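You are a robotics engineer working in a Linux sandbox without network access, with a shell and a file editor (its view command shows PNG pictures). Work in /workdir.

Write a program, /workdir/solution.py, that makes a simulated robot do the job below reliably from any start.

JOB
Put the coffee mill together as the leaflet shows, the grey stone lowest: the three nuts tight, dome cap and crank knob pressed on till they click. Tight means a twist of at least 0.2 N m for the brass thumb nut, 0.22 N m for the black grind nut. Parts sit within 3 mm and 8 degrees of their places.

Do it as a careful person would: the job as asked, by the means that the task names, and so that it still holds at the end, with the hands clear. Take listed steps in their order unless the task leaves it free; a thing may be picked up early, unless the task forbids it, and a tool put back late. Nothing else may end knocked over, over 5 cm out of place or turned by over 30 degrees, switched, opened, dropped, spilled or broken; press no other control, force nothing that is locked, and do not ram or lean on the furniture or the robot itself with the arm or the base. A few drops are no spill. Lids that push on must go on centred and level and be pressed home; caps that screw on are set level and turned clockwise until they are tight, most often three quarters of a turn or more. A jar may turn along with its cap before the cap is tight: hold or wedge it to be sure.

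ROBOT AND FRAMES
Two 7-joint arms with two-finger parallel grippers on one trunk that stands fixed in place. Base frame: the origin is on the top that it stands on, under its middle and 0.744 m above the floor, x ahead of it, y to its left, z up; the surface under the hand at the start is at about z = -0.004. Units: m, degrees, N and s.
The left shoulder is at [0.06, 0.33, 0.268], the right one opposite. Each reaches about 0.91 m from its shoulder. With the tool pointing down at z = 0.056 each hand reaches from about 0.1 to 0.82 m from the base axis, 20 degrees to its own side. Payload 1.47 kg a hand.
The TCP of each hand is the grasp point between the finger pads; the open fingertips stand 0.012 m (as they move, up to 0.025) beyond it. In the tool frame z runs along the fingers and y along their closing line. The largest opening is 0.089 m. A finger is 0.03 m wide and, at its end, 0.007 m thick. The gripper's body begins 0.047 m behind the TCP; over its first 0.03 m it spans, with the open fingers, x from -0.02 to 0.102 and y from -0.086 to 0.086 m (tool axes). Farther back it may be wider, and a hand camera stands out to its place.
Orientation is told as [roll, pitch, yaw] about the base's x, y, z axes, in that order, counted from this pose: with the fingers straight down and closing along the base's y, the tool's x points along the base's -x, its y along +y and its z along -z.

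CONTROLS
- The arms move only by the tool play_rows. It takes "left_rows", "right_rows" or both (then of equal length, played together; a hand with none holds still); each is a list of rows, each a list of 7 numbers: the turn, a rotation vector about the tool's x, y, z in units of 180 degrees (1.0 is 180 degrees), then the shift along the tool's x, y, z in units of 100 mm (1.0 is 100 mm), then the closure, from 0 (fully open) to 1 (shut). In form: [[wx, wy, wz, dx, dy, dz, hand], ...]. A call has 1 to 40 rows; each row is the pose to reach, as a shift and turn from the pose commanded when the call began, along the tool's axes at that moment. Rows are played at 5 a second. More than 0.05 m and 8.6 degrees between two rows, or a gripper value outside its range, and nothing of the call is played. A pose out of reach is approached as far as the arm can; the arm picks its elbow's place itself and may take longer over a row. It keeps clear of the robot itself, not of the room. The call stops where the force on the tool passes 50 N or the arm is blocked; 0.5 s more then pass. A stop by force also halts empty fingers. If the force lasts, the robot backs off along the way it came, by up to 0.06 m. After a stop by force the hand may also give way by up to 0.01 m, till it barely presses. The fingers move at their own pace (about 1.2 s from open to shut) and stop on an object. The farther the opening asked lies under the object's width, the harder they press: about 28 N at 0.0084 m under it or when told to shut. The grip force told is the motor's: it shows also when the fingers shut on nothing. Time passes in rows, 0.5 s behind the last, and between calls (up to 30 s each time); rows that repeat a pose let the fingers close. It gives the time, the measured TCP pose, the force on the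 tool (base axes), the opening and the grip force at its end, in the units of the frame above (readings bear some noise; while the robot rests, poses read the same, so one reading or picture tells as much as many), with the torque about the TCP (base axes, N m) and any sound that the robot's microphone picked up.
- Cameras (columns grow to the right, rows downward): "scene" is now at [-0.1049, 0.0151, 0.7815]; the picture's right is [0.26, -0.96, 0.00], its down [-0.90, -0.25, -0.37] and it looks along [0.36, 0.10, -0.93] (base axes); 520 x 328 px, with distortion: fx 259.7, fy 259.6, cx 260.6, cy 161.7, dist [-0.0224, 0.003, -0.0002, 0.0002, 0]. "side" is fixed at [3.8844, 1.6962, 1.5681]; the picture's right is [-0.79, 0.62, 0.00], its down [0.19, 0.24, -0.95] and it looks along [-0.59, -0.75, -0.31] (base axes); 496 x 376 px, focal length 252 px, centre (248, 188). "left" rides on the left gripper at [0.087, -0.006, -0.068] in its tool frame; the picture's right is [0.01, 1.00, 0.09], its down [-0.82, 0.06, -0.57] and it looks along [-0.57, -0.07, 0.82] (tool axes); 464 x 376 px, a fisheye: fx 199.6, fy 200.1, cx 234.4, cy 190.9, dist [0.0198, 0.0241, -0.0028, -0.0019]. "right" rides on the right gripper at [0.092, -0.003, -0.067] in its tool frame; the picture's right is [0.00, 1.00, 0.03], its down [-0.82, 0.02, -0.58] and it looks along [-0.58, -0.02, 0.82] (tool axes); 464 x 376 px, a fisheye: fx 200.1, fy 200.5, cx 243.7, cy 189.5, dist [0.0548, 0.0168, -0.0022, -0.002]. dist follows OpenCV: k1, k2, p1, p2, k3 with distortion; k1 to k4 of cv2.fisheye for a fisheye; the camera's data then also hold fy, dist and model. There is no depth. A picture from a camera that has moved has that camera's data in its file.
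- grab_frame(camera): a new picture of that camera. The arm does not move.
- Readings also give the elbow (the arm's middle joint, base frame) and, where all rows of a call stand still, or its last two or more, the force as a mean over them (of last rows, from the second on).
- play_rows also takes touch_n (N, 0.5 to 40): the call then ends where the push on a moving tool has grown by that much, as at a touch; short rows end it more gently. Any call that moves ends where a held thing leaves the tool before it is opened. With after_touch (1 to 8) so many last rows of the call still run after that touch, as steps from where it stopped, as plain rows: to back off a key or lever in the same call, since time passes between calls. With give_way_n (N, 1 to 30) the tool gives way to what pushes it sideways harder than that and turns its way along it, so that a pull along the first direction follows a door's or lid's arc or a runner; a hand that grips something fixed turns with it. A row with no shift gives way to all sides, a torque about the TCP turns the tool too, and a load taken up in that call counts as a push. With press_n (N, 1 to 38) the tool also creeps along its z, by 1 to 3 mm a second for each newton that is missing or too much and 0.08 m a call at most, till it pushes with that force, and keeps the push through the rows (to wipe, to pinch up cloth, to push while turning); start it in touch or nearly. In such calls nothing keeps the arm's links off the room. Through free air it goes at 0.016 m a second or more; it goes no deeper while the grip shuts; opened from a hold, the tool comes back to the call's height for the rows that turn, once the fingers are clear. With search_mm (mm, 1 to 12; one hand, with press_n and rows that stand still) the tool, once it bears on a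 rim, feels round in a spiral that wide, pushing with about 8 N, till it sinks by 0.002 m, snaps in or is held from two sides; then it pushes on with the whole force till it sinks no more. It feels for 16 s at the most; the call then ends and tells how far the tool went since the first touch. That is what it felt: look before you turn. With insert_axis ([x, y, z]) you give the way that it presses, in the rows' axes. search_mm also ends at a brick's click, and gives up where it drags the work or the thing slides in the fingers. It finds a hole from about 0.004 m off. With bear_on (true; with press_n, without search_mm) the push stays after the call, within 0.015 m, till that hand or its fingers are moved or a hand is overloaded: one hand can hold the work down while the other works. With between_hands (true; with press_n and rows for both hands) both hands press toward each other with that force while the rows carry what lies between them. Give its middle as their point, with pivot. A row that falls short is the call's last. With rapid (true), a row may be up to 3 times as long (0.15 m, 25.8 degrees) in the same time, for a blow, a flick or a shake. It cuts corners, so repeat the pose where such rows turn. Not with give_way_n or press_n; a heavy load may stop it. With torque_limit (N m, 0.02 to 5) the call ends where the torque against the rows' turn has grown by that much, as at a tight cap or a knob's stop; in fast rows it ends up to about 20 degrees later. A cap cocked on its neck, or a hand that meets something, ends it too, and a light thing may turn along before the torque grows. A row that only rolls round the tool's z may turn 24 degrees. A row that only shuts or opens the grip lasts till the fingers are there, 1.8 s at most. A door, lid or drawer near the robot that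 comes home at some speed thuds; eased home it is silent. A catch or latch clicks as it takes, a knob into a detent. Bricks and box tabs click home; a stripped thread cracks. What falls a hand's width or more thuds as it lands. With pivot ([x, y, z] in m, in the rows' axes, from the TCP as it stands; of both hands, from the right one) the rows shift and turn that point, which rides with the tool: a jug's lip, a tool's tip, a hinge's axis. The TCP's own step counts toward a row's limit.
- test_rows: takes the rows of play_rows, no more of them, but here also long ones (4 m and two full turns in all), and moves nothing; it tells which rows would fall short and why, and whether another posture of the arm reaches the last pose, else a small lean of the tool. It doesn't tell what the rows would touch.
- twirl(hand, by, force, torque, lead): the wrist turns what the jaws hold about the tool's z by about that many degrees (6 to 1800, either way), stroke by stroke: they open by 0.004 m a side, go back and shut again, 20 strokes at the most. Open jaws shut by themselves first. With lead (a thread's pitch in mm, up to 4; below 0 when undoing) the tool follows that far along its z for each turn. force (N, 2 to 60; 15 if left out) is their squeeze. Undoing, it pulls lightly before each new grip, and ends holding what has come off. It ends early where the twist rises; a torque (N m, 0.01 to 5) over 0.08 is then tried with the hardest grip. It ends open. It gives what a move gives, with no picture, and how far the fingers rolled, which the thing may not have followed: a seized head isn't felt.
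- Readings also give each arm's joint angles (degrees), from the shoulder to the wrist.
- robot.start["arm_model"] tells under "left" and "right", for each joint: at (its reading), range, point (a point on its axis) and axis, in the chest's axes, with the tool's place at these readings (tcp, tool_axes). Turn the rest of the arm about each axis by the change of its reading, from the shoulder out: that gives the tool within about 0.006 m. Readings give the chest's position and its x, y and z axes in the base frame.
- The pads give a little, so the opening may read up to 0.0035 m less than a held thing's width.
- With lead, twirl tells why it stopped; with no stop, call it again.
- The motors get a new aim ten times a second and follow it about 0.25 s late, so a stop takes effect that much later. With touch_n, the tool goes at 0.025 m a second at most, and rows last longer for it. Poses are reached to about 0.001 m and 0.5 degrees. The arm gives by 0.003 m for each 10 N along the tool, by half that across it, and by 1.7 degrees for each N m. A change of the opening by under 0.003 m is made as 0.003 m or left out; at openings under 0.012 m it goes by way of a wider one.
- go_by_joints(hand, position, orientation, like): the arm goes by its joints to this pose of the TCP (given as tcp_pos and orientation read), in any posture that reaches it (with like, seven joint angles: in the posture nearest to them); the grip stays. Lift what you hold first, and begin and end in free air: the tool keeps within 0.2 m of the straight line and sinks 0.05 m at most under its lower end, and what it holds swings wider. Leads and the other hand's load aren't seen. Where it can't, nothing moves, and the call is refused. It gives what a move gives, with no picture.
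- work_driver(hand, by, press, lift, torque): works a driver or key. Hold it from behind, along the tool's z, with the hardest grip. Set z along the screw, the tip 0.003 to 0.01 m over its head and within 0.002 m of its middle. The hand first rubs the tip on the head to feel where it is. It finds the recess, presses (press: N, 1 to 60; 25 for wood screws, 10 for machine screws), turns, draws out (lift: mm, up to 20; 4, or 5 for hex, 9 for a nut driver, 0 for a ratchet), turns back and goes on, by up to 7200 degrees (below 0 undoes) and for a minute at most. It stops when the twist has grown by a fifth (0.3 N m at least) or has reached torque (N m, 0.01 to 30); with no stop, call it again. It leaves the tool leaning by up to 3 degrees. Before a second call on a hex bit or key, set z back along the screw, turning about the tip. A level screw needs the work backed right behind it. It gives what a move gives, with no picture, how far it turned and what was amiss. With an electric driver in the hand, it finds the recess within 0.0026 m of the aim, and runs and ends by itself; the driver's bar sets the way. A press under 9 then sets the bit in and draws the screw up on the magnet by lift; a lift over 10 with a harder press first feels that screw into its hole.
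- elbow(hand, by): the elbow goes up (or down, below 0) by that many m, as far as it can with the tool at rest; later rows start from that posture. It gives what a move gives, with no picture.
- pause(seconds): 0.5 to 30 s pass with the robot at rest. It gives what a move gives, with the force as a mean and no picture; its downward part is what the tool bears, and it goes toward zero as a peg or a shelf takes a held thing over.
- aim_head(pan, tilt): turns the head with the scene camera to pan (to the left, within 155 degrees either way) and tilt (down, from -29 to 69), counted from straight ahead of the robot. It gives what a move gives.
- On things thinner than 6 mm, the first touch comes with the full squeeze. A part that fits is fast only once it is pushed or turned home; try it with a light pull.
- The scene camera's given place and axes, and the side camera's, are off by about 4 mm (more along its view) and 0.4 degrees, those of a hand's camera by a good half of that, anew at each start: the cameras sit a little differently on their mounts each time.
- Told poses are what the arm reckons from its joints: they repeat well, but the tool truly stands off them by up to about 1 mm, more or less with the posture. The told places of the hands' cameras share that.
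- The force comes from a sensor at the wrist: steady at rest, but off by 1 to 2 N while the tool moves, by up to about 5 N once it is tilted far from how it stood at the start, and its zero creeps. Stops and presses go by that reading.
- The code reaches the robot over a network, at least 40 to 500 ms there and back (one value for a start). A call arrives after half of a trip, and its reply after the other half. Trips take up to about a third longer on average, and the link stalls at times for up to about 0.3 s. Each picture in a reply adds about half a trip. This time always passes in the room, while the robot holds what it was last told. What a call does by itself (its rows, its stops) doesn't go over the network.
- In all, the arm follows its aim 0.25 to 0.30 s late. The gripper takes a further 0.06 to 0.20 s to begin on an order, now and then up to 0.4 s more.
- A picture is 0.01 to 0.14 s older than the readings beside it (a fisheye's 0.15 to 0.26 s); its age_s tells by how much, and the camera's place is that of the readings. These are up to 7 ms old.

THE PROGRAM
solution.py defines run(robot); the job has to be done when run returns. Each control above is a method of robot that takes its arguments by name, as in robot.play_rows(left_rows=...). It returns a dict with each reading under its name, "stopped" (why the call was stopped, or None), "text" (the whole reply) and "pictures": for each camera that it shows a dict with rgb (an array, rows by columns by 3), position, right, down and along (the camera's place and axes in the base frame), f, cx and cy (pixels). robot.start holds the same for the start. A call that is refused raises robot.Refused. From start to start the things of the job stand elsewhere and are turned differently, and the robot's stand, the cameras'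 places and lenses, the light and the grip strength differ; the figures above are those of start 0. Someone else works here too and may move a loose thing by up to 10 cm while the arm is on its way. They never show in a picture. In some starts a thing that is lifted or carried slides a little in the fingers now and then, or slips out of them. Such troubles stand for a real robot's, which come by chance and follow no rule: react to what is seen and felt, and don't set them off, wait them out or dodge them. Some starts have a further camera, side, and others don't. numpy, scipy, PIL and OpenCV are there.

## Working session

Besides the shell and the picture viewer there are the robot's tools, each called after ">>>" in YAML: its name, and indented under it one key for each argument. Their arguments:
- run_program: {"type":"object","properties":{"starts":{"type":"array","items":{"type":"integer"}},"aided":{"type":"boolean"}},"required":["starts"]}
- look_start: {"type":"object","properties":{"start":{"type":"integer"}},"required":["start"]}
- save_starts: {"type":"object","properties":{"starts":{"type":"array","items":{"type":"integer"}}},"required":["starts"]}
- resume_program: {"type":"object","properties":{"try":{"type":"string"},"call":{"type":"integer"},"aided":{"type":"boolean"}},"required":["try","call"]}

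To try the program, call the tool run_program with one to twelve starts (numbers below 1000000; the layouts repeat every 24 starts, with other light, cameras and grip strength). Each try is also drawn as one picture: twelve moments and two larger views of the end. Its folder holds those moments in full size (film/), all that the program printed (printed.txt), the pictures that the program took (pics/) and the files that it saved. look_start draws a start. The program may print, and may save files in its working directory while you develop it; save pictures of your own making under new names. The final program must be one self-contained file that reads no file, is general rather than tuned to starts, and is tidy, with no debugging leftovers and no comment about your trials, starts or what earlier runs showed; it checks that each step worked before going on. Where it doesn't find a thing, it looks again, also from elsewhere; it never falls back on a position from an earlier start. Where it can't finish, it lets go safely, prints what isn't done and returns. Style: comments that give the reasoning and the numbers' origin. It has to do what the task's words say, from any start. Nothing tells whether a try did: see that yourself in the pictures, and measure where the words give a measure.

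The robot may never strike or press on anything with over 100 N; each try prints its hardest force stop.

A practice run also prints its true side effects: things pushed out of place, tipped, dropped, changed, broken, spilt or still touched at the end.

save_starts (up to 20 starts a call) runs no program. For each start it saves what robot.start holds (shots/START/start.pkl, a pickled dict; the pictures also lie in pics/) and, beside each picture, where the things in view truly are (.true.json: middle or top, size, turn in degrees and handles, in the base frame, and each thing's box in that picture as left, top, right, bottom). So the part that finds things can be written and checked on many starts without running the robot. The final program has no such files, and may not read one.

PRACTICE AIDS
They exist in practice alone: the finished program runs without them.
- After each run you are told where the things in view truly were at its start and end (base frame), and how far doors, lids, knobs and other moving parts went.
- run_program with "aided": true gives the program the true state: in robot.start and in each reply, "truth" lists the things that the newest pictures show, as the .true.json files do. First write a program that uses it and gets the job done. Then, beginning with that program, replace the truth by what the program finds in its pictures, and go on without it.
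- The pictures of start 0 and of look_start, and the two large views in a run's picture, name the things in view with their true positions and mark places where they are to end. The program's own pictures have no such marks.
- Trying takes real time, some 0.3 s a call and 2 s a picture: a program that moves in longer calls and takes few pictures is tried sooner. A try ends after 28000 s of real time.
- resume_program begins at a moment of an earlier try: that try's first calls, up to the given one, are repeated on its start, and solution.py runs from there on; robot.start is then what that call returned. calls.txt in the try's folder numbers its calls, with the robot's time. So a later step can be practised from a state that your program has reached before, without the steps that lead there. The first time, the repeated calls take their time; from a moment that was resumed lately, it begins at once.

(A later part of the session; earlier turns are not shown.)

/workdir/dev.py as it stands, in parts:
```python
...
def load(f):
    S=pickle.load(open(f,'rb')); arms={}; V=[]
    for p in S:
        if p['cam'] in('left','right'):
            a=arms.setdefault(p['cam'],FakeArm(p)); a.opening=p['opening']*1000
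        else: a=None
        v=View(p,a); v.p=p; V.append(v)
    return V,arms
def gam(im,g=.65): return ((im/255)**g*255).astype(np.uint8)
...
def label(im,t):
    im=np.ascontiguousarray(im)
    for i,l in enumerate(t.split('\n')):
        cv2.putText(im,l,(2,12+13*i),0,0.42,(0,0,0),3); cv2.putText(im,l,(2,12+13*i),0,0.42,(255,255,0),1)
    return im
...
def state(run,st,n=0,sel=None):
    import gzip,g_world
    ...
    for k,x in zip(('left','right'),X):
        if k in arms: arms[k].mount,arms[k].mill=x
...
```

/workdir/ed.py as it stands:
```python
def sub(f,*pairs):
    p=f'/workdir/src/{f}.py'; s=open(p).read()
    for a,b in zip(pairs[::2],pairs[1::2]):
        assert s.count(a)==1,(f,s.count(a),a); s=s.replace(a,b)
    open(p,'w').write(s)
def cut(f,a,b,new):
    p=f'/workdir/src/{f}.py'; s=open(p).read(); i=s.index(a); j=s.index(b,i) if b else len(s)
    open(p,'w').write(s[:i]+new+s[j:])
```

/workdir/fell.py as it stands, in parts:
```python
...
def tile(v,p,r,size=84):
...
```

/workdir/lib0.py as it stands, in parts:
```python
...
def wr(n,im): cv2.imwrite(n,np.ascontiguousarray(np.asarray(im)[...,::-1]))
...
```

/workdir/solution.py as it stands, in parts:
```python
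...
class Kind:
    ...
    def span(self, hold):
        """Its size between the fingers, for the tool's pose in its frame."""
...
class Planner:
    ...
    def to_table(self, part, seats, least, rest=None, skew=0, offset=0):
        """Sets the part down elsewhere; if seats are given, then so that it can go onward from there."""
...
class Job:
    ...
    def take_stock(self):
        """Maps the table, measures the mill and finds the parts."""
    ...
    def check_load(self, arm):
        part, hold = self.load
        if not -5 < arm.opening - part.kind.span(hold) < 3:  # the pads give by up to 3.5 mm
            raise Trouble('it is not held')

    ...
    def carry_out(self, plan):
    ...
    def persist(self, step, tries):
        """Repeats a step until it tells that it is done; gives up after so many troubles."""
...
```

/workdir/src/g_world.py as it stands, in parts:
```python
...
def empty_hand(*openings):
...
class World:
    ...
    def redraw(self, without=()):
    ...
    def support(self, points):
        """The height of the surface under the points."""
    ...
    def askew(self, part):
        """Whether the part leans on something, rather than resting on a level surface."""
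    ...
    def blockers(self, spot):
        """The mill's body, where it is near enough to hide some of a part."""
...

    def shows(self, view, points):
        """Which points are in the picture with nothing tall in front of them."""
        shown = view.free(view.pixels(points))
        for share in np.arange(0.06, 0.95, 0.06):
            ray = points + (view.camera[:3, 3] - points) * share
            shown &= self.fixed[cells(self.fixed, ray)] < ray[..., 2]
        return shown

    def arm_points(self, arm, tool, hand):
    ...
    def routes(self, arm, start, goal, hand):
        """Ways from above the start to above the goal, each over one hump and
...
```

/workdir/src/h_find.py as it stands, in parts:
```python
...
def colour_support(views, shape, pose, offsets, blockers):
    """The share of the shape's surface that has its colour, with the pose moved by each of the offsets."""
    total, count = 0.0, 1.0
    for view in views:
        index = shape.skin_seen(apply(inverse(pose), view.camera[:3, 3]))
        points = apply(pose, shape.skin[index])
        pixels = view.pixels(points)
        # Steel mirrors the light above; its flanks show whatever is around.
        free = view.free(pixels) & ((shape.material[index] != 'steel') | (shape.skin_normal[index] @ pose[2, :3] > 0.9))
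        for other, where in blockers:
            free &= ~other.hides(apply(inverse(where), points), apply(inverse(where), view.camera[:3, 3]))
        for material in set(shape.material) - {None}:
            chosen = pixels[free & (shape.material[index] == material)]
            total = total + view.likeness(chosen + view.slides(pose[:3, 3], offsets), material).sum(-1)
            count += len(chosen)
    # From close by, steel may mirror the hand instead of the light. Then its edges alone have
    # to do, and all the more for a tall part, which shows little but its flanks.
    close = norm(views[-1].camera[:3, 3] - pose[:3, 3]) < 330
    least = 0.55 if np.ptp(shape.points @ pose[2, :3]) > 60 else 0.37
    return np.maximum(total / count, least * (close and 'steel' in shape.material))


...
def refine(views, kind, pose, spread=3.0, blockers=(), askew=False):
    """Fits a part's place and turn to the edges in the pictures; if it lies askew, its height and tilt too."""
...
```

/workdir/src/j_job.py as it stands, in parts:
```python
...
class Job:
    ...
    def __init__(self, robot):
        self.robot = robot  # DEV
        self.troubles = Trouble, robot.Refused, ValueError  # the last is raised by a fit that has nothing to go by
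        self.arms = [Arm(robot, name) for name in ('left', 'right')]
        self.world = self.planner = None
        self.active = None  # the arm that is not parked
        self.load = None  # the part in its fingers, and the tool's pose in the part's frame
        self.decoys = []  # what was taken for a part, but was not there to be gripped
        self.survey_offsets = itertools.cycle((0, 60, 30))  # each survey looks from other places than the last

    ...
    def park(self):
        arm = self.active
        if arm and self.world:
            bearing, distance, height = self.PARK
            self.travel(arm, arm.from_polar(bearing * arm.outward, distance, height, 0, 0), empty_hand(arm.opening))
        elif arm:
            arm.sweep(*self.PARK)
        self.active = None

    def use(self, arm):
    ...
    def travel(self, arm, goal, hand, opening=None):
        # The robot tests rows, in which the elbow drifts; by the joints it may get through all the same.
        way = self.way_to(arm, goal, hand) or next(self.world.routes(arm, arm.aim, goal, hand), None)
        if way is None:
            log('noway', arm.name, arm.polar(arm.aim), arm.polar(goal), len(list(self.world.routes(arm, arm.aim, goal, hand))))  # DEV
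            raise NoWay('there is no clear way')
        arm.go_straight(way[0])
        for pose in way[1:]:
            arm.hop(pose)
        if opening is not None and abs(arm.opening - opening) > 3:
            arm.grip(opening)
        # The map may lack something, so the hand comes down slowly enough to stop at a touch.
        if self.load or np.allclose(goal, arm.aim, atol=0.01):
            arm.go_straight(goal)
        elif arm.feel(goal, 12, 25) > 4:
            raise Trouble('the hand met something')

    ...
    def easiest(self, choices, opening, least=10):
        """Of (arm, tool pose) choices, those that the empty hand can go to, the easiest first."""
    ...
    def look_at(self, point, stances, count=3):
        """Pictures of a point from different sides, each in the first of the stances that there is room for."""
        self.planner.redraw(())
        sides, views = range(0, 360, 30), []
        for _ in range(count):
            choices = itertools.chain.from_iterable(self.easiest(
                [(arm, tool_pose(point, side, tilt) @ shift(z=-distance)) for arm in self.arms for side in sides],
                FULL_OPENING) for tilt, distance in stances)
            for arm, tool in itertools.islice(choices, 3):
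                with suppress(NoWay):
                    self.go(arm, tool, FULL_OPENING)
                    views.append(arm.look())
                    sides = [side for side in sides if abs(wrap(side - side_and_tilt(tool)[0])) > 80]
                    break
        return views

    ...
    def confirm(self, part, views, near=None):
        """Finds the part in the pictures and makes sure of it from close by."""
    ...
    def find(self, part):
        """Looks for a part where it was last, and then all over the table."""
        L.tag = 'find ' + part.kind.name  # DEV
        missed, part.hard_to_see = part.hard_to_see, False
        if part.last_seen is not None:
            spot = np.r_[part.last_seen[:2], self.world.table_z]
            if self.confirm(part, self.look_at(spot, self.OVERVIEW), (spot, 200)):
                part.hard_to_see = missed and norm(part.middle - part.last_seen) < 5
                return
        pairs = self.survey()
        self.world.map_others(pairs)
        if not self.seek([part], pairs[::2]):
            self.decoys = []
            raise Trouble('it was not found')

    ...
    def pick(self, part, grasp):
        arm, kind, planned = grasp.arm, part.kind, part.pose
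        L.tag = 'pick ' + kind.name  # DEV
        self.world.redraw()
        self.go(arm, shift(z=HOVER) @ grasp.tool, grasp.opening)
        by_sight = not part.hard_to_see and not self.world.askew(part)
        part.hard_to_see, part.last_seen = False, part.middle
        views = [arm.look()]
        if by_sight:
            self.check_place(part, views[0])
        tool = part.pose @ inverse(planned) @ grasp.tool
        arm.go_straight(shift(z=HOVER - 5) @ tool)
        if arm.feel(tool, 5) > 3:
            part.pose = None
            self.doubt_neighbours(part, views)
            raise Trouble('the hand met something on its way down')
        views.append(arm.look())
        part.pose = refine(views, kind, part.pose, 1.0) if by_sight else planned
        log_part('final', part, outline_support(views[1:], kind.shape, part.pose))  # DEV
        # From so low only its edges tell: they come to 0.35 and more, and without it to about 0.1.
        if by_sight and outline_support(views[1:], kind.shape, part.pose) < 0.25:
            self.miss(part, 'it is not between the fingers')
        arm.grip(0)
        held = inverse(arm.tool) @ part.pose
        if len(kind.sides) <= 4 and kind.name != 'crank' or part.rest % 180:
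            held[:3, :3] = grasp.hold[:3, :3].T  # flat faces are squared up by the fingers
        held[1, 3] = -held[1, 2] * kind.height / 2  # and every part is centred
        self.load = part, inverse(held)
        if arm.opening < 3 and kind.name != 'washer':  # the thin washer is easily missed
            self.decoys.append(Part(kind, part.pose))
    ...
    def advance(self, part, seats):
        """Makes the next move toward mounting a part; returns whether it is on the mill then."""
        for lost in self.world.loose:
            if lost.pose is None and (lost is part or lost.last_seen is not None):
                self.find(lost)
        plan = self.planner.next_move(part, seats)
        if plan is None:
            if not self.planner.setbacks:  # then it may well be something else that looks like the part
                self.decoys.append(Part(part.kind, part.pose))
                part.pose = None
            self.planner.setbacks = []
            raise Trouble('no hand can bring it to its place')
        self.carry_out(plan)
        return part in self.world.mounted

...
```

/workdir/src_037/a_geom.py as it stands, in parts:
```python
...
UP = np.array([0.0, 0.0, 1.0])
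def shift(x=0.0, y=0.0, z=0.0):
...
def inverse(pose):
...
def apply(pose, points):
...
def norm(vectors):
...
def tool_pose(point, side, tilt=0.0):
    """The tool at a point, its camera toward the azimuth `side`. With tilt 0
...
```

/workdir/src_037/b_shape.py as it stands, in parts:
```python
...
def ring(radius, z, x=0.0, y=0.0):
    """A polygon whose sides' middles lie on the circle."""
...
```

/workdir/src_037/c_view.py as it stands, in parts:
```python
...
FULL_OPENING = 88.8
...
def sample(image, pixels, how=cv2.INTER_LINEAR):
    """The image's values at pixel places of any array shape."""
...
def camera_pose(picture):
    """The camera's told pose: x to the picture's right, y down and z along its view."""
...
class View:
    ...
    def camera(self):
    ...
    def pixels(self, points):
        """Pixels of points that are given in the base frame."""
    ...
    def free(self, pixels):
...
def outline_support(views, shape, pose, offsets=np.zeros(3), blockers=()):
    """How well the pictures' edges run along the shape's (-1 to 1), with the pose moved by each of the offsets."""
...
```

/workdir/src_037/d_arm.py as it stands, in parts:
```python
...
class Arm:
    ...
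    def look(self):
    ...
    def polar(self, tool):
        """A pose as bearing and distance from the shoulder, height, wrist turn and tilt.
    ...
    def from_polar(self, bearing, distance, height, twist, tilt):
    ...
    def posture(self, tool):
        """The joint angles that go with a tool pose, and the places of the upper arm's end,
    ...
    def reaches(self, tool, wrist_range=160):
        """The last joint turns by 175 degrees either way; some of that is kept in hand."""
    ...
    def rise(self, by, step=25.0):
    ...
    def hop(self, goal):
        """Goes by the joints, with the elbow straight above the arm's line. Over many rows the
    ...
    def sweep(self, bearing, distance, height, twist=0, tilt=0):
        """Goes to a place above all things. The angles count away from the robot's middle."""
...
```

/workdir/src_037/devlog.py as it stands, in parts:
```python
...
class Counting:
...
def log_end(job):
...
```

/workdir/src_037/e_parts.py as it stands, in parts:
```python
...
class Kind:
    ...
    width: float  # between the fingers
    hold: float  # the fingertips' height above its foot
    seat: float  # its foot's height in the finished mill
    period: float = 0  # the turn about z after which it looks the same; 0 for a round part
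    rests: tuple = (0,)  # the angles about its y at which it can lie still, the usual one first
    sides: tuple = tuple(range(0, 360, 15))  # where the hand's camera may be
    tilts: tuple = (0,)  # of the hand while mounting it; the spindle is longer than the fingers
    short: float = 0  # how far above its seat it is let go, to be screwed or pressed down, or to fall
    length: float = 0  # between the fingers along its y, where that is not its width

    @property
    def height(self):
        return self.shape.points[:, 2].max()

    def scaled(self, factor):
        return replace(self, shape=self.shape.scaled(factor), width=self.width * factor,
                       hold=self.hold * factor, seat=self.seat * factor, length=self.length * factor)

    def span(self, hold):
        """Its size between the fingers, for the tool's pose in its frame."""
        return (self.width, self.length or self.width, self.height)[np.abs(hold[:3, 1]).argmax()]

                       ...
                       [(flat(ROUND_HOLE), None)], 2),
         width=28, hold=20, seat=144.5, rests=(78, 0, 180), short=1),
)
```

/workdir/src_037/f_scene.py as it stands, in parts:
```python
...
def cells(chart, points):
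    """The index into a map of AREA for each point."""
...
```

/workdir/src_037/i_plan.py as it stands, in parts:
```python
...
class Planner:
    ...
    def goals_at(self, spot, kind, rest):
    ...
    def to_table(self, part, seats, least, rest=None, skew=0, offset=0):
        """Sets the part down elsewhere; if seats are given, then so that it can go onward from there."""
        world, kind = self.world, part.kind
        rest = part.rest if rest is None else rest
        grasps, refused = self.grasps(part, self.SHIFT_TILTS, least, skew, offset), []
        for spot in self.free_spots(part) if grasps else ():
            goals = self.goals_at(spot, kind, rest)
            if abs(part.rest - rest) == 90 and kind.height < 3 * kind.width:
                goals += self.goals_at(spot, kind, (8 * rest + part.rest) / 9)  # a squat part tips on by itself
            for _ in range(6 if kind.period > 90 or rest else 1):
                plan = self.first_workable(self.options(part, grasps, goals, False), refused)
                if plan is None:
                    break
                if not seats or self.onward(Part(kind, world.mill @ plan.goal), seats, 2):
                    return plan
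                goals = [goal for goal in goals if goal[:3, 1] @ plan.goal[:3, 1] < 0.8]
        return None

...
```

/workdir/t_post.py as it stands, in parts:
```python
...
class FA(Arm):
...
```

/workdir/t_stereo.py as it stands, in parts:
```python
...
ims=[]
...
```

View /workdir/v/a.png

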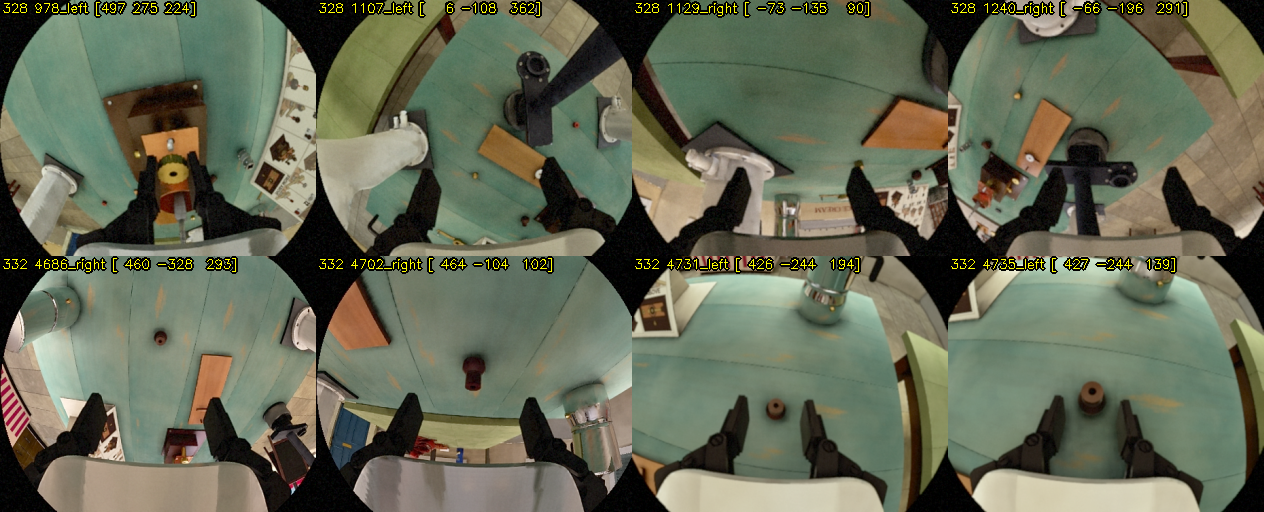

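```bash
cd /workdir && cat > pl.py <<'E'
# pl.py RUN START FROM TO: tool poses of the pictures of a clean run
from dev import *
from j_job import *
from t_post import FA
import glob,json
run,st,a,b=sys.argv[1:5]
F=sorted(glob.glob(f'runs/{int(run):03d}_start{st}/pics/*t.json'),key=lambda f:int(f.split('/')[-1].split('_')[0]))
def mount(n):
    r,d,al,p={'left':([.01,1,.09],[-.82,.06,-.57],[-.57,-.07,.82],[.087,-.006,-.068]),'right':([0,1,.03],[-.82,.02,-.58],[-.58,-.02,.82],[.092,-.003,-.067])}[n]
    return camera_pose(dict(right=r,down=d,along=al,position=p))
for f in F:
    n,name=f.split('/')[-1][:-5].split('_')
    if int(a)<=int(n)<=int(b):
        T=camera_pose(json.load(open(f)))@inverse(mount(name)); print(n,name[0],T[:3,3].round().astype(int),FA(name).polar(T).round().astype(int)[[0,1,3,4]],end='; ')
E
python pl.py 38 328 940 1240; echo; echo; awk '{b=int($2/200); c[b]++; if($4=="test_rows")t[b]++; if($4=="grab_frame")g[b]++} END{for(i=0;i<=b;i++) printf "%d:%d/%d/%d ", i*200,c[i],t[i],g[i]}' runs/038_start332/calls.txt; echo; cat src/devlog.py | head -70; cat devsol.sh
```

```text
942 l [171 -85  77] [-75 429  25  13]; 946 l [171 -85  21] [-75 430  25  13]; 954 l [ 298 -139   52] [-63 526  13  13]; 966 l [ 295 -134   75] [-63 520  11  -2]; 970 l [ 294 -135   20] [-63 520  12  -2]; 978 l [439 212 155] [-17 397  56  -2]; 1077 l [ -59 -110   78] [-105  456 -120  -37]; 1092 r [  12 -108  198] [ 102  227 -103   12]; 1107 l [  54 -105  263] [-91 435 -98 -27]; 1121 r [ -69 -188  198] [132 192 137  12]; 1129 r [  22 -186   54] [105 149  45  18]; 1137 r [ -69 -113  212] [121 252 148  -7]; 1143 r [ -69 -113  212] [121 252 148  -7]; 1149 r [ -69 -113  213] [121 252 148  -7]; 1155 r [ -69 -113  213] [121 252 148  -7]; 1161 r [ -69 -113  212] [121 252 148  -7]; 1167 r [ -69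 -113  213] [121 252 148  -7]; 1173 r [ -69 -113  212] [121 252 148  -7]; 1179 r [ -69 -113  213] [121 252 148  -7]; 1185 r [ -69 -114  213] [121 252 148  -7]; 1191 r [ -69 -114  213] [121 252 148  -7]; 1197 r [ -69 -114  213] [121 252 148  -7]; 1203 r [ -69 -113  213] [121 252 148  -7]; 1209 r [ -69 -114  213] [121 252 148  -7]; 1215 r [ -69 -114  213] [121 252 148  -7]; 1222 r [ -69 -113  213] [121 252 148  -7]; 1228 r [ -69 -114  213] [121 252 148  -7]; 1234 r [ -69 -114  213] [121 252 148  -7]; 1240 r [ -69 -113  213] [121 252 148  -7]; 

0:149/6/40 200:136/35/16 400:117/18/11 600:115/19/12 800:122/7/3 1000:131/26/5 1200:118/19/13 1400:138/21/9 1600:184/168/4 1800:218/218/0 2000:181/140/8 2200:210/210/0 2400:171/122/8 2600:222/222/0 2800:188/149/8 3000:207/205/0 3200:192/166/2 3400:201/178/6 3600:222/219/0 3800:184/145/8 4000:216/212/0 4200:177/126/8 4400:226/226/0 4600:199/160/8 4800:222/222/0 5000:179/130/8 5200:28/5/2 
import pickle, time, numpy as np
np.set_printoptions(suppress=True,linewidth=170,precision=2)
class L: n=0; views=0; tag=''; on=False; t0=time.time(); truth=None; calls=0
def log(*a):
    if L.on:
        with open('log.txt','a') as f: print(*a,file=f)
    else: print(*a)
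class Counting:
    def __init__(s,r): s._r=r; s.start=r.start; s.Refused=r.Refused; L.on=True; L.t0=time.time(); L.calls=0; L.views=0
    def __getattr__(s,n):
        f=getattr(s._r,n)
        def g(**k):
            L.calls+=1; r=f(**k); L.truth=r.get('truth'); return r
        return g
KNOWN=('left','right','clock','chest','head')
def log_call(arm,control,a):
    if control=='pause': return
    r=arm.reply; o={k:(len(v) if k.endswith('rows') else np.round(v,2).tolist() if not isinstance(v,(str,bool)) else v) for k,v in a.items() if k not in('hand','like')}
    extra=[l for l in r['text'].split('\n') if not l.startswith(KNOWN) or l.startswith(('left hand','right hand'))]
    log(f"   #{L.calls} t{r['clock']} r{time.time()-L.t0:.0f} {control} {o} p{arm.tool[:3,3]} o{arm.reading('orientation')} w{arm.opening:.1f} g{arm.reading('grip_force')} F{arm.reading('wrist_force')} T{arm.reading('ft_torque')} j{arm.reading('joint angles').round().astype(int).tolist()}",' | '.join(extra))
def log_view(v):
    if L.on:
        with open('views.pkl','ab') as f:
            pickle.dump(dict(rgb=v.rgb,told=v.told,focal=v.focal,centre=v.centre,dist=v.distortion,opening=v.opening,arm=v.arm.name,told_mount=v.arm.told_mount,mount=v.arm.mount,tag=L.tag,truth=L.truth,call=L.calls),f)
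        log(f'   #{L.calls} view {L.views} {v.arm.name} {L.tag}')
    v.number=L.views; L.views+=1
    return v
NAMES={'grounds drawer':'drawer','grey bed stone':'grey stone','white runner stone':'white stone','square drive sleeve':'sleeve','stone casing':'casing','copper hopper':'hopper','feed worm':'worm','mill crank':'crank','thrust washer':'washer','red spacer':'spacer','brass thumb nut':'thumb nut','black grind nut':'grind nut','dome cap':'cap','crank knob':'knob'}
from a_geom import *
def versus(kind,pose,frame=np.eye(4)):
    T=[t for t in L.truth or [] if NAMES.get(t['name'])==kind.name]
    if not T or pose is None: return ''
    p=kind.shape.points; c=apply(pose,(p.min(0)+p.max(0))/2); t=min(T,key=lambda t:norm(np.array(t['centre'])*1000-c))
    return f"err{(c-np.array(t['centre'])*1000)@frame[:3,:3]} yaw {wrap(azimuth(pose[:3,1])-90-t['yaw'],kind.period or 360):.0f} lean {lean_of(pose):.0f}/{t['tilt']}"
def log_part(what,part,score):
    log(what,part.kind.name,f'{score:.2f}',None if part.pose is None else part.middle.round(),versus(part.kind,part.pose))
def log_held(job,arm,what,old=None):
    part,hold=job.load
    log(what,part.kind.name,f'w{arm.opening-part.kind.width:.1f}',*([versus(part.kind,arm.tool@inverse(hold),arm.tool),'| was',versus(part.kind,arm.tool@inverse(old),arm.tool)] if old is not None else []))
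def log_state(job):
    w=copy.copy(job.world); w.charts=w.ground=w.fixed=None
    log(f'STATE call {L.calls} mounted {len(w.mounted)} t{max(a.reply["clock"] for a in job.arms)} r{time.time()-L.t0:.0f} cpu{time.process_time():.0f}')
    import gzip
    if L.on: pickle.dump((w,[(a.mount,a.mill) for a in job.arms],job.active and job.active.name),gzip.open(f'state{len(w.mounted)}.pkl','wb',1))
def fresh(w):
    from e_parts import KINDS
    for p in w.loose+w.mounted: p.kind=next(k for k in KINDS if k.name==p.kind.name).scaled(w.scale)
def restore(job,Planner):
    import gzip
    if not getattr(L,'resume',None): return False
    job.world,A,act=pickle.load(gzip.open(L.resume))
    fresh(job.world)
    for a,x in zip(job.arms,A):
        a.mount,a.mill=x
        if a.name==act: job.active=a
    job.planner=Planner(job.world,job.arms,job.way_to); job.world.redraw(); return True
def log_end(job):
    if job.world is None: return
    L.tag='end'; w=job.world; T={}
    if 'truth' not in job.robot.start: return
    for t in job.robot.grab_frame(camera='scene')['truth']: T[t['name'],tuple(t['centre'])]=t
    log('END',f'scale {w.scale:.3f}','; '.join(f"{NAMES[t['name']]} {(apply(inverse(w.mill),np.r_[t['centre'][:2],t['foot_top_z'][0]]*1000)/w.scale).round().astype(int).tolist()} {wrap(t['yaw']-azimuth(w.mill[:3,0]),90):.0f}"+(f" T{t['tilt']}" if t['tilt'] else '') for t in T.values() if t['name'] in NAMES))
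#!/bin/bash
printf "import sys; sys.path.insert(0,'/workdir/src')\nfrom j_job import *\n" > /workdir/solution.py
```

```bash
cd /workdir && grep -n "thumb" runs/037_start256/log.txt | cut -c1-120 | head -30; grep -l "close thumb nut 0.02" runs/03[1-7]*/log.txt;  python pl.py 38 328 150 480 | tr ';' '\n' | awk '{printf "%s;", $0}' | sed 's/\[[^]]*\];/;/g' | tr -s ' ' | cut -c1-1500
```

```text
162:seen thumb nut 0.81 [166. -77.   3.] err[ 0.37  0.33 -0.37] yaw 32 lean 0/0
163:seen thumb nut 0.80 [284. 147.  11.] err[-0.09  1.56  0.1 ] yaw 64 lean 0/0
232:PLAN thumb nut right [238.19  41.24] 11.6 [ 65.53 527.13  35.98 -95.53 -15.  ] [ 53.56 340.04  27.52  36.44 -15.  ]
238:   #311 view 56 right pick thumb nut
239:close thumb nut 0.53 [283. 146.  11.] err[-0.87  1.02  0.1 ] yaw 64 lean 0/0
242:   #315 view 57 right pick thumb nut
243:final thumb nut 0.04 [283. 146.  11.] err[-1.01  1.13  0.1 ] yaw 64 lean 0/0
244:TROUBLE pick thumb nut Moved('it is not between the fingers')
249:   #323 view 58 right find thumb nut
251:   #328 view 59 right find thumb nut
253:   #333 view 60 right find thumb nut
254:guess thumb nut 0.66 [284. 146.  11.] err[-0.26  0.61  0.1 ] yaw 64 lean 0/0
257:   #339 view 61 right confirm thumb nut
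264:   #349 view 62 right confirm thumb nut
268:   #356 view 63 right confirm thumb nut
269:close thumb nut 0.10 [284. 146.  11.] err[-0.13  0.6   0.1 ] yaw 64 lean 0/0
271:guess thumb nut 0.16 [440.  90.   3.] err[156.11 -54.61  -8.37] yaw 64 lean 0/0
277:   #365 view 64 right confirm thumb nut
283:   #374 view 65 right confirm thumb nut
287:   #381 view 66 right confirm thumb nut
288:close thumb nut 0.01 [431. 102.  16.] err[146.9  -42.96   5.03] yaw 9 lean 72/0
290:guess thumb nut 0.11 [350.  54.  16.] err[ 65.95 -90.86   5.07] yaw 128 lean 90/0
291:guess/ thumb nut 0.19 [382. 293.  -2.] err[ 97.51 148.01 -12.58] yaw 64 lean 11/0
301:   #395 view 67 left confirm thumb nut
307:   #404 view 68 left confirm thumb nut
317:   #418 view 69 right confirm thumb nut
318:close thumb nut 0.02 [374. 296.   5.] err[ 90.26 151.47  -6.2 ] yaw 68 lean 9/0
320:guess/ thumb nut 0.16 [351.  55.  12.] err[ 66.5  -90.14   1.01] yaw -68 lean 79/0
330:   #431 view 70 right confirm thumb nut
338:   #442 view 71 right confirm thumb nut
runs/032_start160/log.txt
runs/037_start256/log.txt
152 r [ -82 -596 332] ; 156 r [-102 -631 332] ; 167 r [391 151 222] ; 173 r [399 154 226] ; 179 r [391 162 222] ; 186 r [379 160 227] ; 192 r [387 159 221] ; 200 r [390 156 221] ; 223 l [384 158 228] ; 229 l [385 152 231] ; 235 l [392 154 229] ; 241 l [392 161 231] ; 248 l [391 158 228] ; 254 l [387 154 228] ; 272 l [ 384 -214 156] ; 289 r [ 445 -307 152] ; 301 l [525 621 60] ; 307 l [565 606 61] ; 312 l [618 472 59] ; 318 l [605 431 59] ; 327 l [353 -31 66] ; 335 l [387 -5 65] ; 344 l [ 79 145 58] ; 360 r [ 48 164 89] ; 367 r [184 54 94] ; 378 r [235 52 94] ; 388 r [283 144 81] ; 397 r [290 144 212] ; 402 r [286 151 212] ; 407 r [279 147 212] ; 413 r [257 131 61] ; 422 r [269 172 61] ; 431 r [297 136 67] ; 443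 l [480 705 337] ; 446 l [511 733 337] ; 449 l [609 463 337] ; 453 l [648 473 337] ; 456 l [607 190 337] ; 459 l [646 180 337] ; 462 l [479 -49 337] ; 465 l [509 -76 337] ; 469 l [193 34 337] ; 472 l [209 -2 337] ; 475 l [342 162 337] ; 478 l [376 142 336] ; ;
```

```bash
cd /workdir && cat > t35.py <<'E'
from dev import *
from j_job import *
sel=[56,57,58,61,62,63]
V,arms,w=state(37,256,0,sel); w.redraw(); part=[p for p in w.loose if p.kind.name=='thumb nut'][1]; kind,pose=part.kind,part.pose; ims=[]
for i in sel:
    v=V[i]; q=refine([v],kind,pose,1.5); c=part.middle; p=v.pixels(c).astype(int)
    im=gam(v.rgb).copy(); m=v.valid; im[(m>0)&(cv2.erode(m,np.ones((3,3)))==0)]=(0,0,255); cv2.circle(im,tuple(map(int,p)),2,(0,255,0),-1)
    top=v.pixels(apply(pose,ring(8,15.9))); 
    ims.append(label(cv2.resize(im,None,fx=.85,fy=.85),f'{i} {outline_support([v],kind.shape,q):.2f} {colour_support([v],kind.shape,q,np.zeros(3),()):.2f} {sample(v.colour,top).mean(0)}'))
wr('v/a.png',tile(ims,3))
E
python t35.py; sed -n 140,260p src/c_view.py
```

```text
    @property
    def table(self):
        return self._colours[1]

    def likeness(self, pixels, material):
        """How much the pixels look like the material, from 0 to 1."""
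        table = sample(self.table, pixels)
        if material == 'table':
            return table
        mean, spread = TINTS[material]
        distance = (((sample(self.colour, pixels) - mean) / spread) ** 2).sum(-1)
        return (1 - table) / (1 + (distance / 8) ** 2)  # 19 in 20 pixels lie under 8

    def free(self, pixels):
        return sample(self.valid, pixels, cv2.INTER_NEAREST) > 0

    @cached_property
    def slopes(self):
        """Gradients of brightness and two colour differences, relative to the local
        brightness, so that edges count alike in light and shade."""
        mix = np.array([[0.3, 0.55, 0.15], [0.7, -0.7, 0], [0.25, 0.25, -0.5]], np.float32)
        image = cv2.GaussianBlur(self.rgb.astype(np.float32) @ mix.T, (0, 0), 0.6)
        level = (cv2.GaussianBlur(image[..., 0], (0, 0), 6) + 40)[..., None]
        return [cv2.Scharr(image, -1, *d) / 32 / level for d in ((1, 0), (0, 1))]

    def slope_along(self, pixels, directions, how=cv2.INTER_LINEAR):
        across, down = (sample(slope, pixels, how) for slope in self.slopes)
        return norm(across * directions[..., :1] + down * directions[..., 1:])


@dataclass
class Trace:
    """The edges of a shape that show in one picture."""
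    index: np.ndarray
    pixels: np.ndarray
    normals: np.ndarray
    weights: np.ndarray


def trace(view, shape, to_camera, blockers=()):
    """blockers: (shape, its pose in the camera's frame) of what may stand in front."""
    index = shape.edges_seen(inverse(to_camera)[:3, 3])
    points = apply(to_camera, shape.edge[index])
    pixels = view.project(points)
    keep = view.free(pixels)
    for other, pose in blockers:
        back = inverse(pose)
        keep &= ~other.hides(apply(back, points), back[:3, 3])
    index, points, pixels = index[keep], points[keep], pixels[keep]
    along = view.project(points + shape.tangent[index] @ to_camera[:3, :3].T) - pixels
    # A sample speaks for the pixels along its piece of edge, three at the most.
    weights = np.minimum(norm(along) * shape.length[index], 3) / 3
    return Trace(index, pixels, unit(along)[:, ::-1] * [1, -1], weights)


def trace_posed(view, shape, pose, blockers=()):
    """The same for poses in the base frame."""
    back = inverse(view.camera)
    return trace(view, shape, back @ pose, [(other, back @ where) for other, where in blockers])


EDGE_SLOPE = 0.035  # relative slope of an edge that counts half; grain gives about a third of it


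def nearest_edges(view, found, reach):
    """For each traced point the offset (pixels) to the best edge within reach, and its strength."""
    steps = np.arange(-reach - 0.5, reach + 0.51, 0.5)
    normals = found.normals[:, None]
    slope = view.slope_along(found.pixels[:, None] + steps[:, None] * normals, normals, cv2.INTER_CUBIC)
    inner = slope[:, 1:-1]
    peaks = (inner >= slope[:, :-2]) & (inner > slope[:, 2:])
    best = (inner * peaks * np.exp(-(steps[1:-1] / reach) ** 2)).argmax(1)
    rows = np.arange(len(best))
    before, peak, after = (slope[rows, best + k] for k in range(3))
    offset = steps[best + 1] + 0.25 * np.clip((after - before) / (2 * peak - before - after + 1e-9), -1, 1)
    return offset, peaks[rows, best] * peak ** 2 / (peak ** 2 + EDGE_SLOPE ** 2)


def fit(sights, spread, reaches=(4, 3, 2, 1.5, 1.5), start=0.0):
    """Robust Gauss-Newton fit of parameters that are expected about 0 with the given spread.

    sights(parameters) lists (view, shape, pose in the camera's frame, blockers)."""
    spread = np.asarray(spread, float)
    values = np.zeros(len(spread)) + start
    for reach in reaches:
        normal, gradient = np.diag(spread ** -2), -values / spread ** 2
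        nudged = [sights(values + step) for step in np.diag(spread * 0.01)]
        for k, (view, shape, to_camera, blockers) in enumerate(sights(values)):
            found = trace(view, shape, to_camera, blockers)
            if len(found.index) < 4:
                continue
            offset, strength = nearest_edges(view, found, reach)
            moved = np.array([apply(other[k][2], shape.edge[found.index]) for other in nudged])
            rates = ((view.project(moved) - found.pixels) * found.normals).sum(2).T / (spread * 0.01)
            # Cauchy weights; one edge point is good to about 0.4 pixels.
            weights = found.weights * strength / (1 + (offset / (0.35 * reach)) ** 2) / 0.4 ** 2
            normal = normal + rates.T @ (rates * weights[:, None])
            gradient = gradient + rates.T @ (weights * offset)
        values = values + np.linalg.solve(normal, gradient)
    return values


def outline_support(views, shape, pose, offsets=np.zeros(3), blockers=()):
    """How well the pictures' edges run along the shape's (-1 to 1), with the pose moved by each of the offsets."""
    total, count = 0.0, 4.0
    for view in views:
        found = trace_posed(view, shape, pose, blockers)
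        pixels = found.pixels + view.slides(pose[:3, 3], offsets)
        across = view.slope_along(pixels, found.normals) ** 2
        along = view.slope_along(pixels, found.normals[:, ::-1] * [1, -1]) ** 2
        total = total + (across - along) / (across + along + EDGE_SLOPE ** 2) @ found.weights
        count += found.weights.sum()
    return total / count
```

View /workdir/v/a.png

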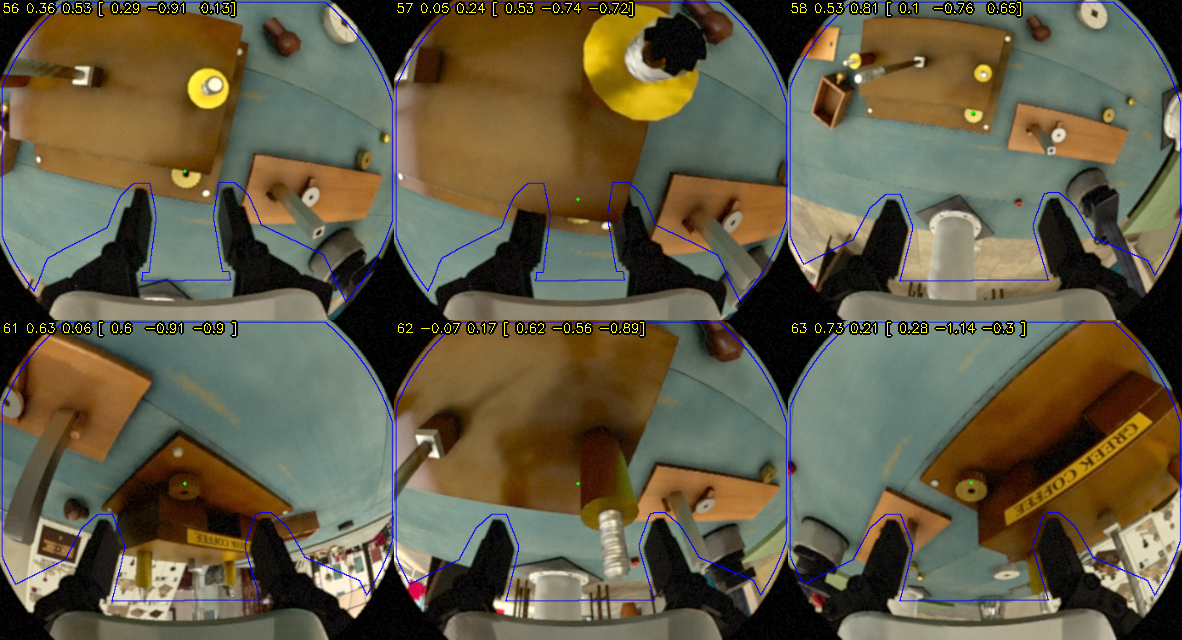

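```bash
cd /workdir && python - <<'E'
from ed import *
sub('g_world','''    def shows(self, view, points):
        """Which points are in the picture with nothing tall in front of them."""
        shown = view.free(view.pixels(points))
        for share in np.arange(0.06, 0.95, 0.06):
            ray = points + (view.camera[:3, 3] - points) * share
            shown &= self.fixed[cells(self.fixed, ray)] < ray[..., 2]
        return shown
''','''    def in_sight(self, camera, points):
        """Which points have nothing tall between them and the camera."""
        rays = (points + (camera[:3, 3] - points) * share for share in np.arange(0.06, 0.95, 0.06))
        return np.all([self.fixed[cells(self.fixed, ray)] < ray[..., 2] for ray in rays], axis=0)

    def shows(self, view, points):
        return view.free(view.pixels(points)) & self.in_sight(view.camera, points)
''')
sub('h_find','''    # From close by, steel may mirror the hand instead of the light. Then its edges alone have
    # to do, and all the more for a tall part, which shows little but its flanks.
    close = norm(views[-1].camera[:3, 3] - pose[:3, 3]) < 330
    least = 0.55 if np.ptp(shape.points @ pose[2, :3]) > 60 else 0.37
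    return np.maximum(total / count, least * (close and 'steel' in shape.material))
''','''    # From close by, steel may mirror the hand instead of the light, and brass the mill beside it.
    # Then the edges alone have to do, and all the more for a tall part, which shows little but its flanks.
    least = {'steel': 0.55 if np.ptp(shape.points @ pose[2, :3]) > 60 else 0.37, 'brass': 0.42 * bool(blockers)}
    close = norm(views[-1].camera[:3, 3] - pose[:3, 3]) < 330
    return np.maximum(total / count, close * least.get(shape.material[0], 0))
''')
sub('e_parts','''    length: float = 0  # between the fingers along its y, where that is not its width
''','''    length: float = 0  # between the fingers along its y, where that is not its width
    neck: float = 1  # the share of its width that is between the fingers when they come from its foot
''','''        return (self.width, self.length or self.width, self.height)[np.abs(hold[:3, 1]).argmax()]''',
'''        width = self.width * (self.neck if hold[2, 2] > 0.5 else 1)
        return (width, self.length or width, self.height)[np.abs(hold[:3, 1]).argmax()]''',
'rests=(78, 0, 180), short=1),','rests=(78, 0, 180), short=1, neck=17 / 28),')
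sub('i_plan','''            if abs(part.rest - rest) == 90 and kind.height < 3 * kind.width:
                goals += self.goals_at(spot, kind, (8 * rest + part.rest) / 9)  # a squat part tips on by itself
''','''            if abs(part.rest - rest) >= 90 and kind.height < 3 * kind.width:  # a squat part tips on by itself
                goals += self.goals_at(spot, kind, part.rest - np.copysign(80, part.rest))
''')
sub('j_job','''        self.load = None  # the part''','''        self.trail = []  # the poses by which it has come from there
        self.load = None  # the part''',
'''        self.active = None  # the arm that is not parked
        self.trail = []  # the poses by which it has come from there
''','''        self.active = None  # the arm that is not parked
        self.trail = []  # the poses that it has passed since
''',
'''            self.travel(arm, arm.from_polar(bearing * arm.outward, distance, height, 0, 0), empty_hand(arm.opening))
        elif arm:
            arm.sweep(*self.PARK)
        self.active = None
''','''            goal, hand = arm.from_polar(bearing * arm.outward, distance, height, 0, 0), empty_hand(arm.opening)
            while self.trail and not any(self.world.routes(arm, arm.aim, goal, hand)):
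                # Out of a cramped place, the hand goes back the way it came.
                arm.rise(max(0, (self.trail[-1] - arm.aim)[2, 3]))
                arm.hop(self.trail.pop())
            self.travel(arm, goal, hand)
        elif arm:
            arm.sweep(*self.PARK)
        self.active, self.trail = None, []
''',
'''        for pose in way[1:]:
            arm.hop(pose)
        if opening''','''        self.trail += way[:arm.reaches(way[0], 174)]
        for pose in way[1:]:
            arm.hop(pose)
            self.trail.append(pose)
        if opening''',
'''        self.trail += way[:arm.reaches(way[0], 174)]
''','''        if arm.posture(way[0]):
            self.trail.append(way[0])
''',
'''        sides, views = range(0, 360, 30), []
        for _ in range(count):
            choices = itertools.chain.from_iterable(self.easiest(
                [(arm, tool_pose(point, side, tilt) @ shift(z=-distance)) for arm in self.arms for side in sides],
                FULL_OPENING) for tilt, distance in stances)
            for arm, tool in itertools.islice(choices, 3):
''','''        sides, views = range(0, 360, 30), []
        top = np.r_[point[:2], max(point[2], self.world.support(point) + 8)]

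        def choices():
            for tilt, distance in stances:
                tools = [tool_pose(point, side, tilt) @ shift(z=-distance) for side in sides]
                yield from self.easiest([(arm, tool) for arm in self.arms for tool in tools
                                         if self.world.in_sight(tool @ arm.mount, top)], FULL_OPENING)

        for _ in range(count):
            for arm, tool in itertools.islice(choices(), 3):
''',
'''            if self.confirm(part, self.look_at(spot, self.OVERVIEW), (spot, 200)):''','''            views = self.look_at(spot, self.OVERVIEW)
            if views and self.confirm(part, views, (spot, 200)):''',
'''        by_sight = not part.hard_to_see and not self.world.askew(part)
        part.hard_to_see, part.last_seen = False, part.middle
        views = [arm.look()]
''','''        views, blockers = [arm.look()], self.world.blockers(part.middle)
        by_sight = (not part.hard_to_see and not self.world.askew(part)
                    and self.world.in_sight(views[0].camera, part.middle + UP * 8))
        part.hard_to_see, part.last_seen = False, part.middle
''',
'''refine(views, kind, part.pose, 1.0) if by_sight''','''refine(views, kind, part.pose, 1.0, blockers) if by_sight''',
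'''        if by_sight and outline_support(views[1:], kind.shape, part.pose) < 0.25:
''','''        if (by_sight and self.world.in_sight(views[1].camera, part.middle)
                and outline_support(views[1:], kind.shape, part.pose, blockers=blockers) < 0.25):
''',
'''        if plan is None:
            if not self.planner.setbacks:''','''        if plan is None and self.active:  # the hand may be hemmed in where it is
            self.park()
            return False
        if plan is None:
            if not self.planner.setbacks:''')
E
sed -i 's/^    from e_parts import KINDS$/    from e_parts import KINDS/' src/devlog.py; python pl.py 38 332 1040 1200; python - <<'E'
import glob
F=sorted(glob.glob('/workdir/runs/038_start332/pics/*.png'),key=lambda f:int(f.split('/')[-1].split('_')[0]))
print([(i,f.split('/')[-1]) for i,f in enumerate(F) if 1060<int(f.split('/')[-1].split('_')[0])<1140])
E
grep -n "material" src/b_shape.py | head
```

```text
1050 l [355 117 244] [-36 364 -20   0]; 1055 l [390 114 244] [-33 394  68   0]; 1068 r [ 355 -274   79] [  11  301 -129  -34]; 1072 r [ 355 -274   25] [  11  300 -132  -34]; 1087 r [ 401 -236  228] [ 15 353 -72   1]; 1092 r [ 417 -249  227] [ 13 366  20   1]; 1097 r [ 430 -233  227] [ 15 382 108   1]; 1102 r [ 475 -214   82] [ 16 431  78  26]; 1109 r [ 487 -254   82] [ 10 434  -6  26]; 1116 r [ 448 -266   82] [  9 393 -95  26]; [(108, '1068_right.png'), (109, '1072_right.png'), (110, '1087_right.png'), (111, '1092_right.png'), (112, '1097_right.png'), (113, '1102_right.png'), (114, '1109_right.png'), (115, '1116_right.png')]
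41:    solids: (corner points, material); marks: (outline, material), the outline
50:        for points, (_, material) in zip(self.corners, solids):
54:            skin += self._hull_skin(hull, material)
55:        for outline, material in marks:
63:            if material:
65:                skin += [((middle * 2 + corner) / 3, normal, material)
69:        self.skin, self.skin_normal, self.material = map(np.array, zip(*skin))
88:    def _hull_skin(self, hull, material):
96:        return [(point, normal, material) for point, normal in zip(points, hull.equations[face, :3])]
```

```bash
cd /workdir && python - <<'E'
from ed import *
sub('e_parts','''        width = self.width * (self.neck if hold[2, 2] > 0.5 else 1)
        return (width, self.length or width, self.height)[np.abs(hold[:3, 1]).argmax()]''','''        return (self.width, self.length or self.width, self.height)[np.abs(hold[:3, 1]).argmax()]''',
'that is between the fingers when they come from its foot','that the fingers get when it is upside down')
sub('j_job','''        if not -5 < arm.opening - part.kind.span(hold) < 3:  # the pads give by up to 3.5 mm
''','''        span = part.kind.span(hold)
        if not span * part.kind.neck - 5 < arm.opening < span + 3:  # the pads give by up to 3.5 mm
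''')
sub('devlog','''        a.mount,a.mill=x
''','''        a.mount,a.mill=x
        if getattr(L,'foreign',0): a.mount=a.told_mount.copy()
''','''    job.planner=Planner(''','''    if getattr(L,'foreign',0): job.active=min(job.arms,key=lambda a:abs(a.polar(a.aim)[0]))
    job.planner=Planner(''')
E
./devsol.sh; echo "L.resume='/workdir/runs/034_start188/state14.pkl'; L.foreign=1" >> solution.py; ls runs/034_start188/state14.pkl; grep -n grab_frame runs/038_start332/calls.txt | sed -n 104,113p
```

```text
runs/034_start188/state14.pkl
983:983 1546.8 s grab_frame
988:988 1551.5 s grab_frame
1001:1001 1570.5 s grab_frame
1005:1005 1576.3 s grab_frame
1019:1019 1592.5 s grab_frame
1024:1024 1597.2 s grab_frame
1029:1029 1602.0 s grab_frame
1034:1034 1612.1 s grab_frame
1041:1041 1620.4 s grab_frame
1048:1048 1627.9 s grab_frame
```

>>> resume_program:
  try: "038_start332"
  call: 1019

```text
start 332: the program ran to its end; ended at 2198 s after 461 calls; force stops 0; side effects: none; picture: runs/039_start332/film.png
truly, at the start (base frame, m): grounds drawer middle [0.514, -0.159, 0.01], turned -4.0 degrees; grey bed stone middle [0.265, 0.68, 0.001], turned -96.0 degrees; white runner stone middle [0.302, 0.526, 0.001], turned -114.0 degrees; square drive sleeve middle [0.31, 0.01, 0.04], turned -142.0 degrees; stone casing middle [0.428, 0.419, 0.011], turned -116.0 degrees; copper hopper middle [0.553, 0.364, 0.011], turned 83.0 degrees; feed worm middle [0.433, 0.549, 0.017], turned -91.0 degrees; mill crank middle [0.238, 0.36, 0.004], turned 50.0 degrees; thrust washer middle [0.319, -0.034, 0.011], turned -121.0 degrees; red spacer middle [0.139, 0.066, -0.001], turned -163.0 degrees; brass thumb nut middle [0.5, -0.054, 0.001], turned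 178.0 degrees; brass thumb nut middle [0.451, -0.062, 0.001], turned 154.0 degrees; black grind nut middle [0.481, 0.137, 0.0], turned -59.0 degrees; dome cap middle [0.552, -0.021, 0.001], turned 21.0 degrees; crank knob middle [0.355, -0.298, 0.006], turned -123.0 degrees; parts board middle [0.321, -0.082, 0.006], turned -89.0 degrees
truly, at the end (base frame, m): grounds drawer middle [0.354, 0.185, 0.018], turned -95.0 degrees; stone casing middle [0.376, 0.182, 0.071], turned 109.0 degrees; copper hopper middle [0.376, 0.182, 0.107], turned 85.0 degrees; feed worm middle [0.375, 0.182, 0.108], turned 175.0 degrees; mill crank middle [0.372, 0.159, 0.143], turned -98.0 degrees; brass thumb nut middle [0.37, 0.115, 0.099], turned 124.0 degrees; brass thumb nut middle [0.381, 0.25, 0.099], turned 97.0 degrees; black grind nut middle [0.375, 0.183, 0.167], turned 87.0 degrees; dome cap middle [0.375, 0.183, 0.184], turned 132.0 degrees; crank knob middle [0.366, 0.108, 0.156], turned 51.0 degrees
```

```bash
cd /workdir && grep -v "^   #\|^   test" runs/039_start332/log.txt | cut -c1-150 | head -50; grep -c "^   test" runs/039_start332/log.txt;  grep "^   test" runs/039_start332/log.txt | awk 'NR%25==1' | cut -c1-230 | head -8
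```

```text
crank crank 6.10 [375. 183. 143.] 
PLAN knob right [282.52 135.04] 1.9 [  7.44 302.33  24.41  49.35  25.  ] [  29.06  487.33   25.56 -119.06  -53.  ]
close knob 0.01 [ 344. -289.    5.] 
TROUBLE pick knob Moved('it is no longer there')
guess knob 0.18 [ 385. -251.    5.] 
close knob 0.20 [ 382. -250.    4.] 
   tries [(-10, 78), (4, 78), (-38, 0), (-24, 16), (-45, 180), (-25, 162)]
guess knob 0.07 [ 347. -194.   13.] 
guess/ knob 0.12 [ 345. -193.   -6.] 
guess knob 0.29 [ 385. -252.    5.] 
close knob 0.29 [ 383. -250.    3.] 
   tries [(-8, 78), (22, 81), (-35, 0), (-22, 14), (-31, 180), (-13, 162)]
PLAN knob right [263.98 149.6 ] 2.5 [ 14.69 331.61  23.9  -11.44  -2.45] [ 28.15 482.2   26.37   1.85  -0.  ]
final knob 0.15 [ 383. -250.    3.] 
gripped knob w0.5
inhand knob 0.14 [0. 0. 0. 0.] 0.14 [-0.06  2.76 -5.55 -0.  ] 0.32
arrived knob w0.5  | was 
PLAN knob left [274.55 134.38] 2.4 [ -46.3   604.32   24.41 -103.7    25.  ] [-46.93 602.73  25.56  76.93 -53.  ]
close knob 0.45 [ 483. -102.    5.] 
TROUBLE pick knob Moved('it lies otherwise')
PLAN knob left [274.55 134.38] 6.3 [-46.75 598.54  23.96  65.44 -35.  ] [-44.13 599.08  29.49 119.13  43.  ]
close knob 0.45 [ 490. -103.    5.] 
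TROUBLE pick knob Moved('it lies otherwise')
PLAN knob right [277.84 152.61] 1.1 [ 27.83 485.32  26.37  -6.72   0.  ] [ 28.24 482.47  26.37 -43.24  -0.  ]
close knob 0.37 [ 490. -100.    5.] 
final knob 0.34 [ 491. -100.    5.] 
gripped knob w0.2
inhand knob 0.43 [0. 0. 0. 0.] 0.43 [-1.17  1.39  1.33  0.  ] 0.45
arrived knob w0.2  | was 
PLAN knob right [274.55 134.38] 3.0 [ 28.96 476.08  24.41 136.04  25.  ] [  29.87  491.26   25.56 -119.87  -53.  ]
close knob 0.42 [ 478. -100.    5.] 
TROUBLE pick knob Moved('it lies otherwise')
PLAN knob right [274.55 134.38] 10.8 [ 29.6  469.87  24.41 137.14  25.  ] [  29.87  491.26   25.56 -119.87  -53.  ]
close knob 0.36 [ 478. -100.    5.] 
final knob 0.46 [ 477. -100.    5.] 
gripped knob w-0.4
inhand knob 0.7 [0. 0. 0. 0.] 0.7 [-2.05  2.94 -0.29 -0.  ] 0.85
arrived knob w-0.4  | was 
PLAN knob right mount 3.5 [ 28.16 483.18  37.87 -88.16  -0.  ] [ 54.07 539.68 181.91   5.93  -0.  ]
close knob 0.47 [ 489. -103.   12.] 
final knob 0.63 [ 489. -104.   12.] 
gripped knob w-0.4
inhand knob 0.48 [0. 0. 0. 0.] 0.48 [-0.25  0.75  0.53 -0.  ] 0.5
arrived knob w-0.4  | was 
gap knob 3 [-1.43  4.22 -0.13]
seated knob w-0.4
press 12 1.8693002904684022 0.5693002904684192 snap
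press home 1.8693002904684022 0.4693002904683965 None
STATE call 366 mounted 15 t2092.9 r505 cpu84
crank crank 7.01 [375. 183. 143.] 
0
```

```bash
cd /workdir && grep "STATE" runs/037_start254/log.txt | tail -2; ./devsol.sh; cat >> solution.py <<'E'
L.resume='/workdir/runs/037_start254/state14.pkl'
def run(robot):
    robot=Counting(robot); job=Job(robot); job.take_stock(); part=job.world.loose[0]
    job.planner.redraw([part]); plan=job.planner.to_table(part,(),6,180)
    log('plan',plan is not None, L.calls)
    job.carry_out(plan); part.pose=None
    job.mount(part); job.persist(job.square_crank,3); job.park(); log_end(job)
E
```

```text
STATE call 983 mounted 14 t1376.2 r1526 cpu87
STATE call 1061 mounted 15 t1463.4 r1622 cpu90
```

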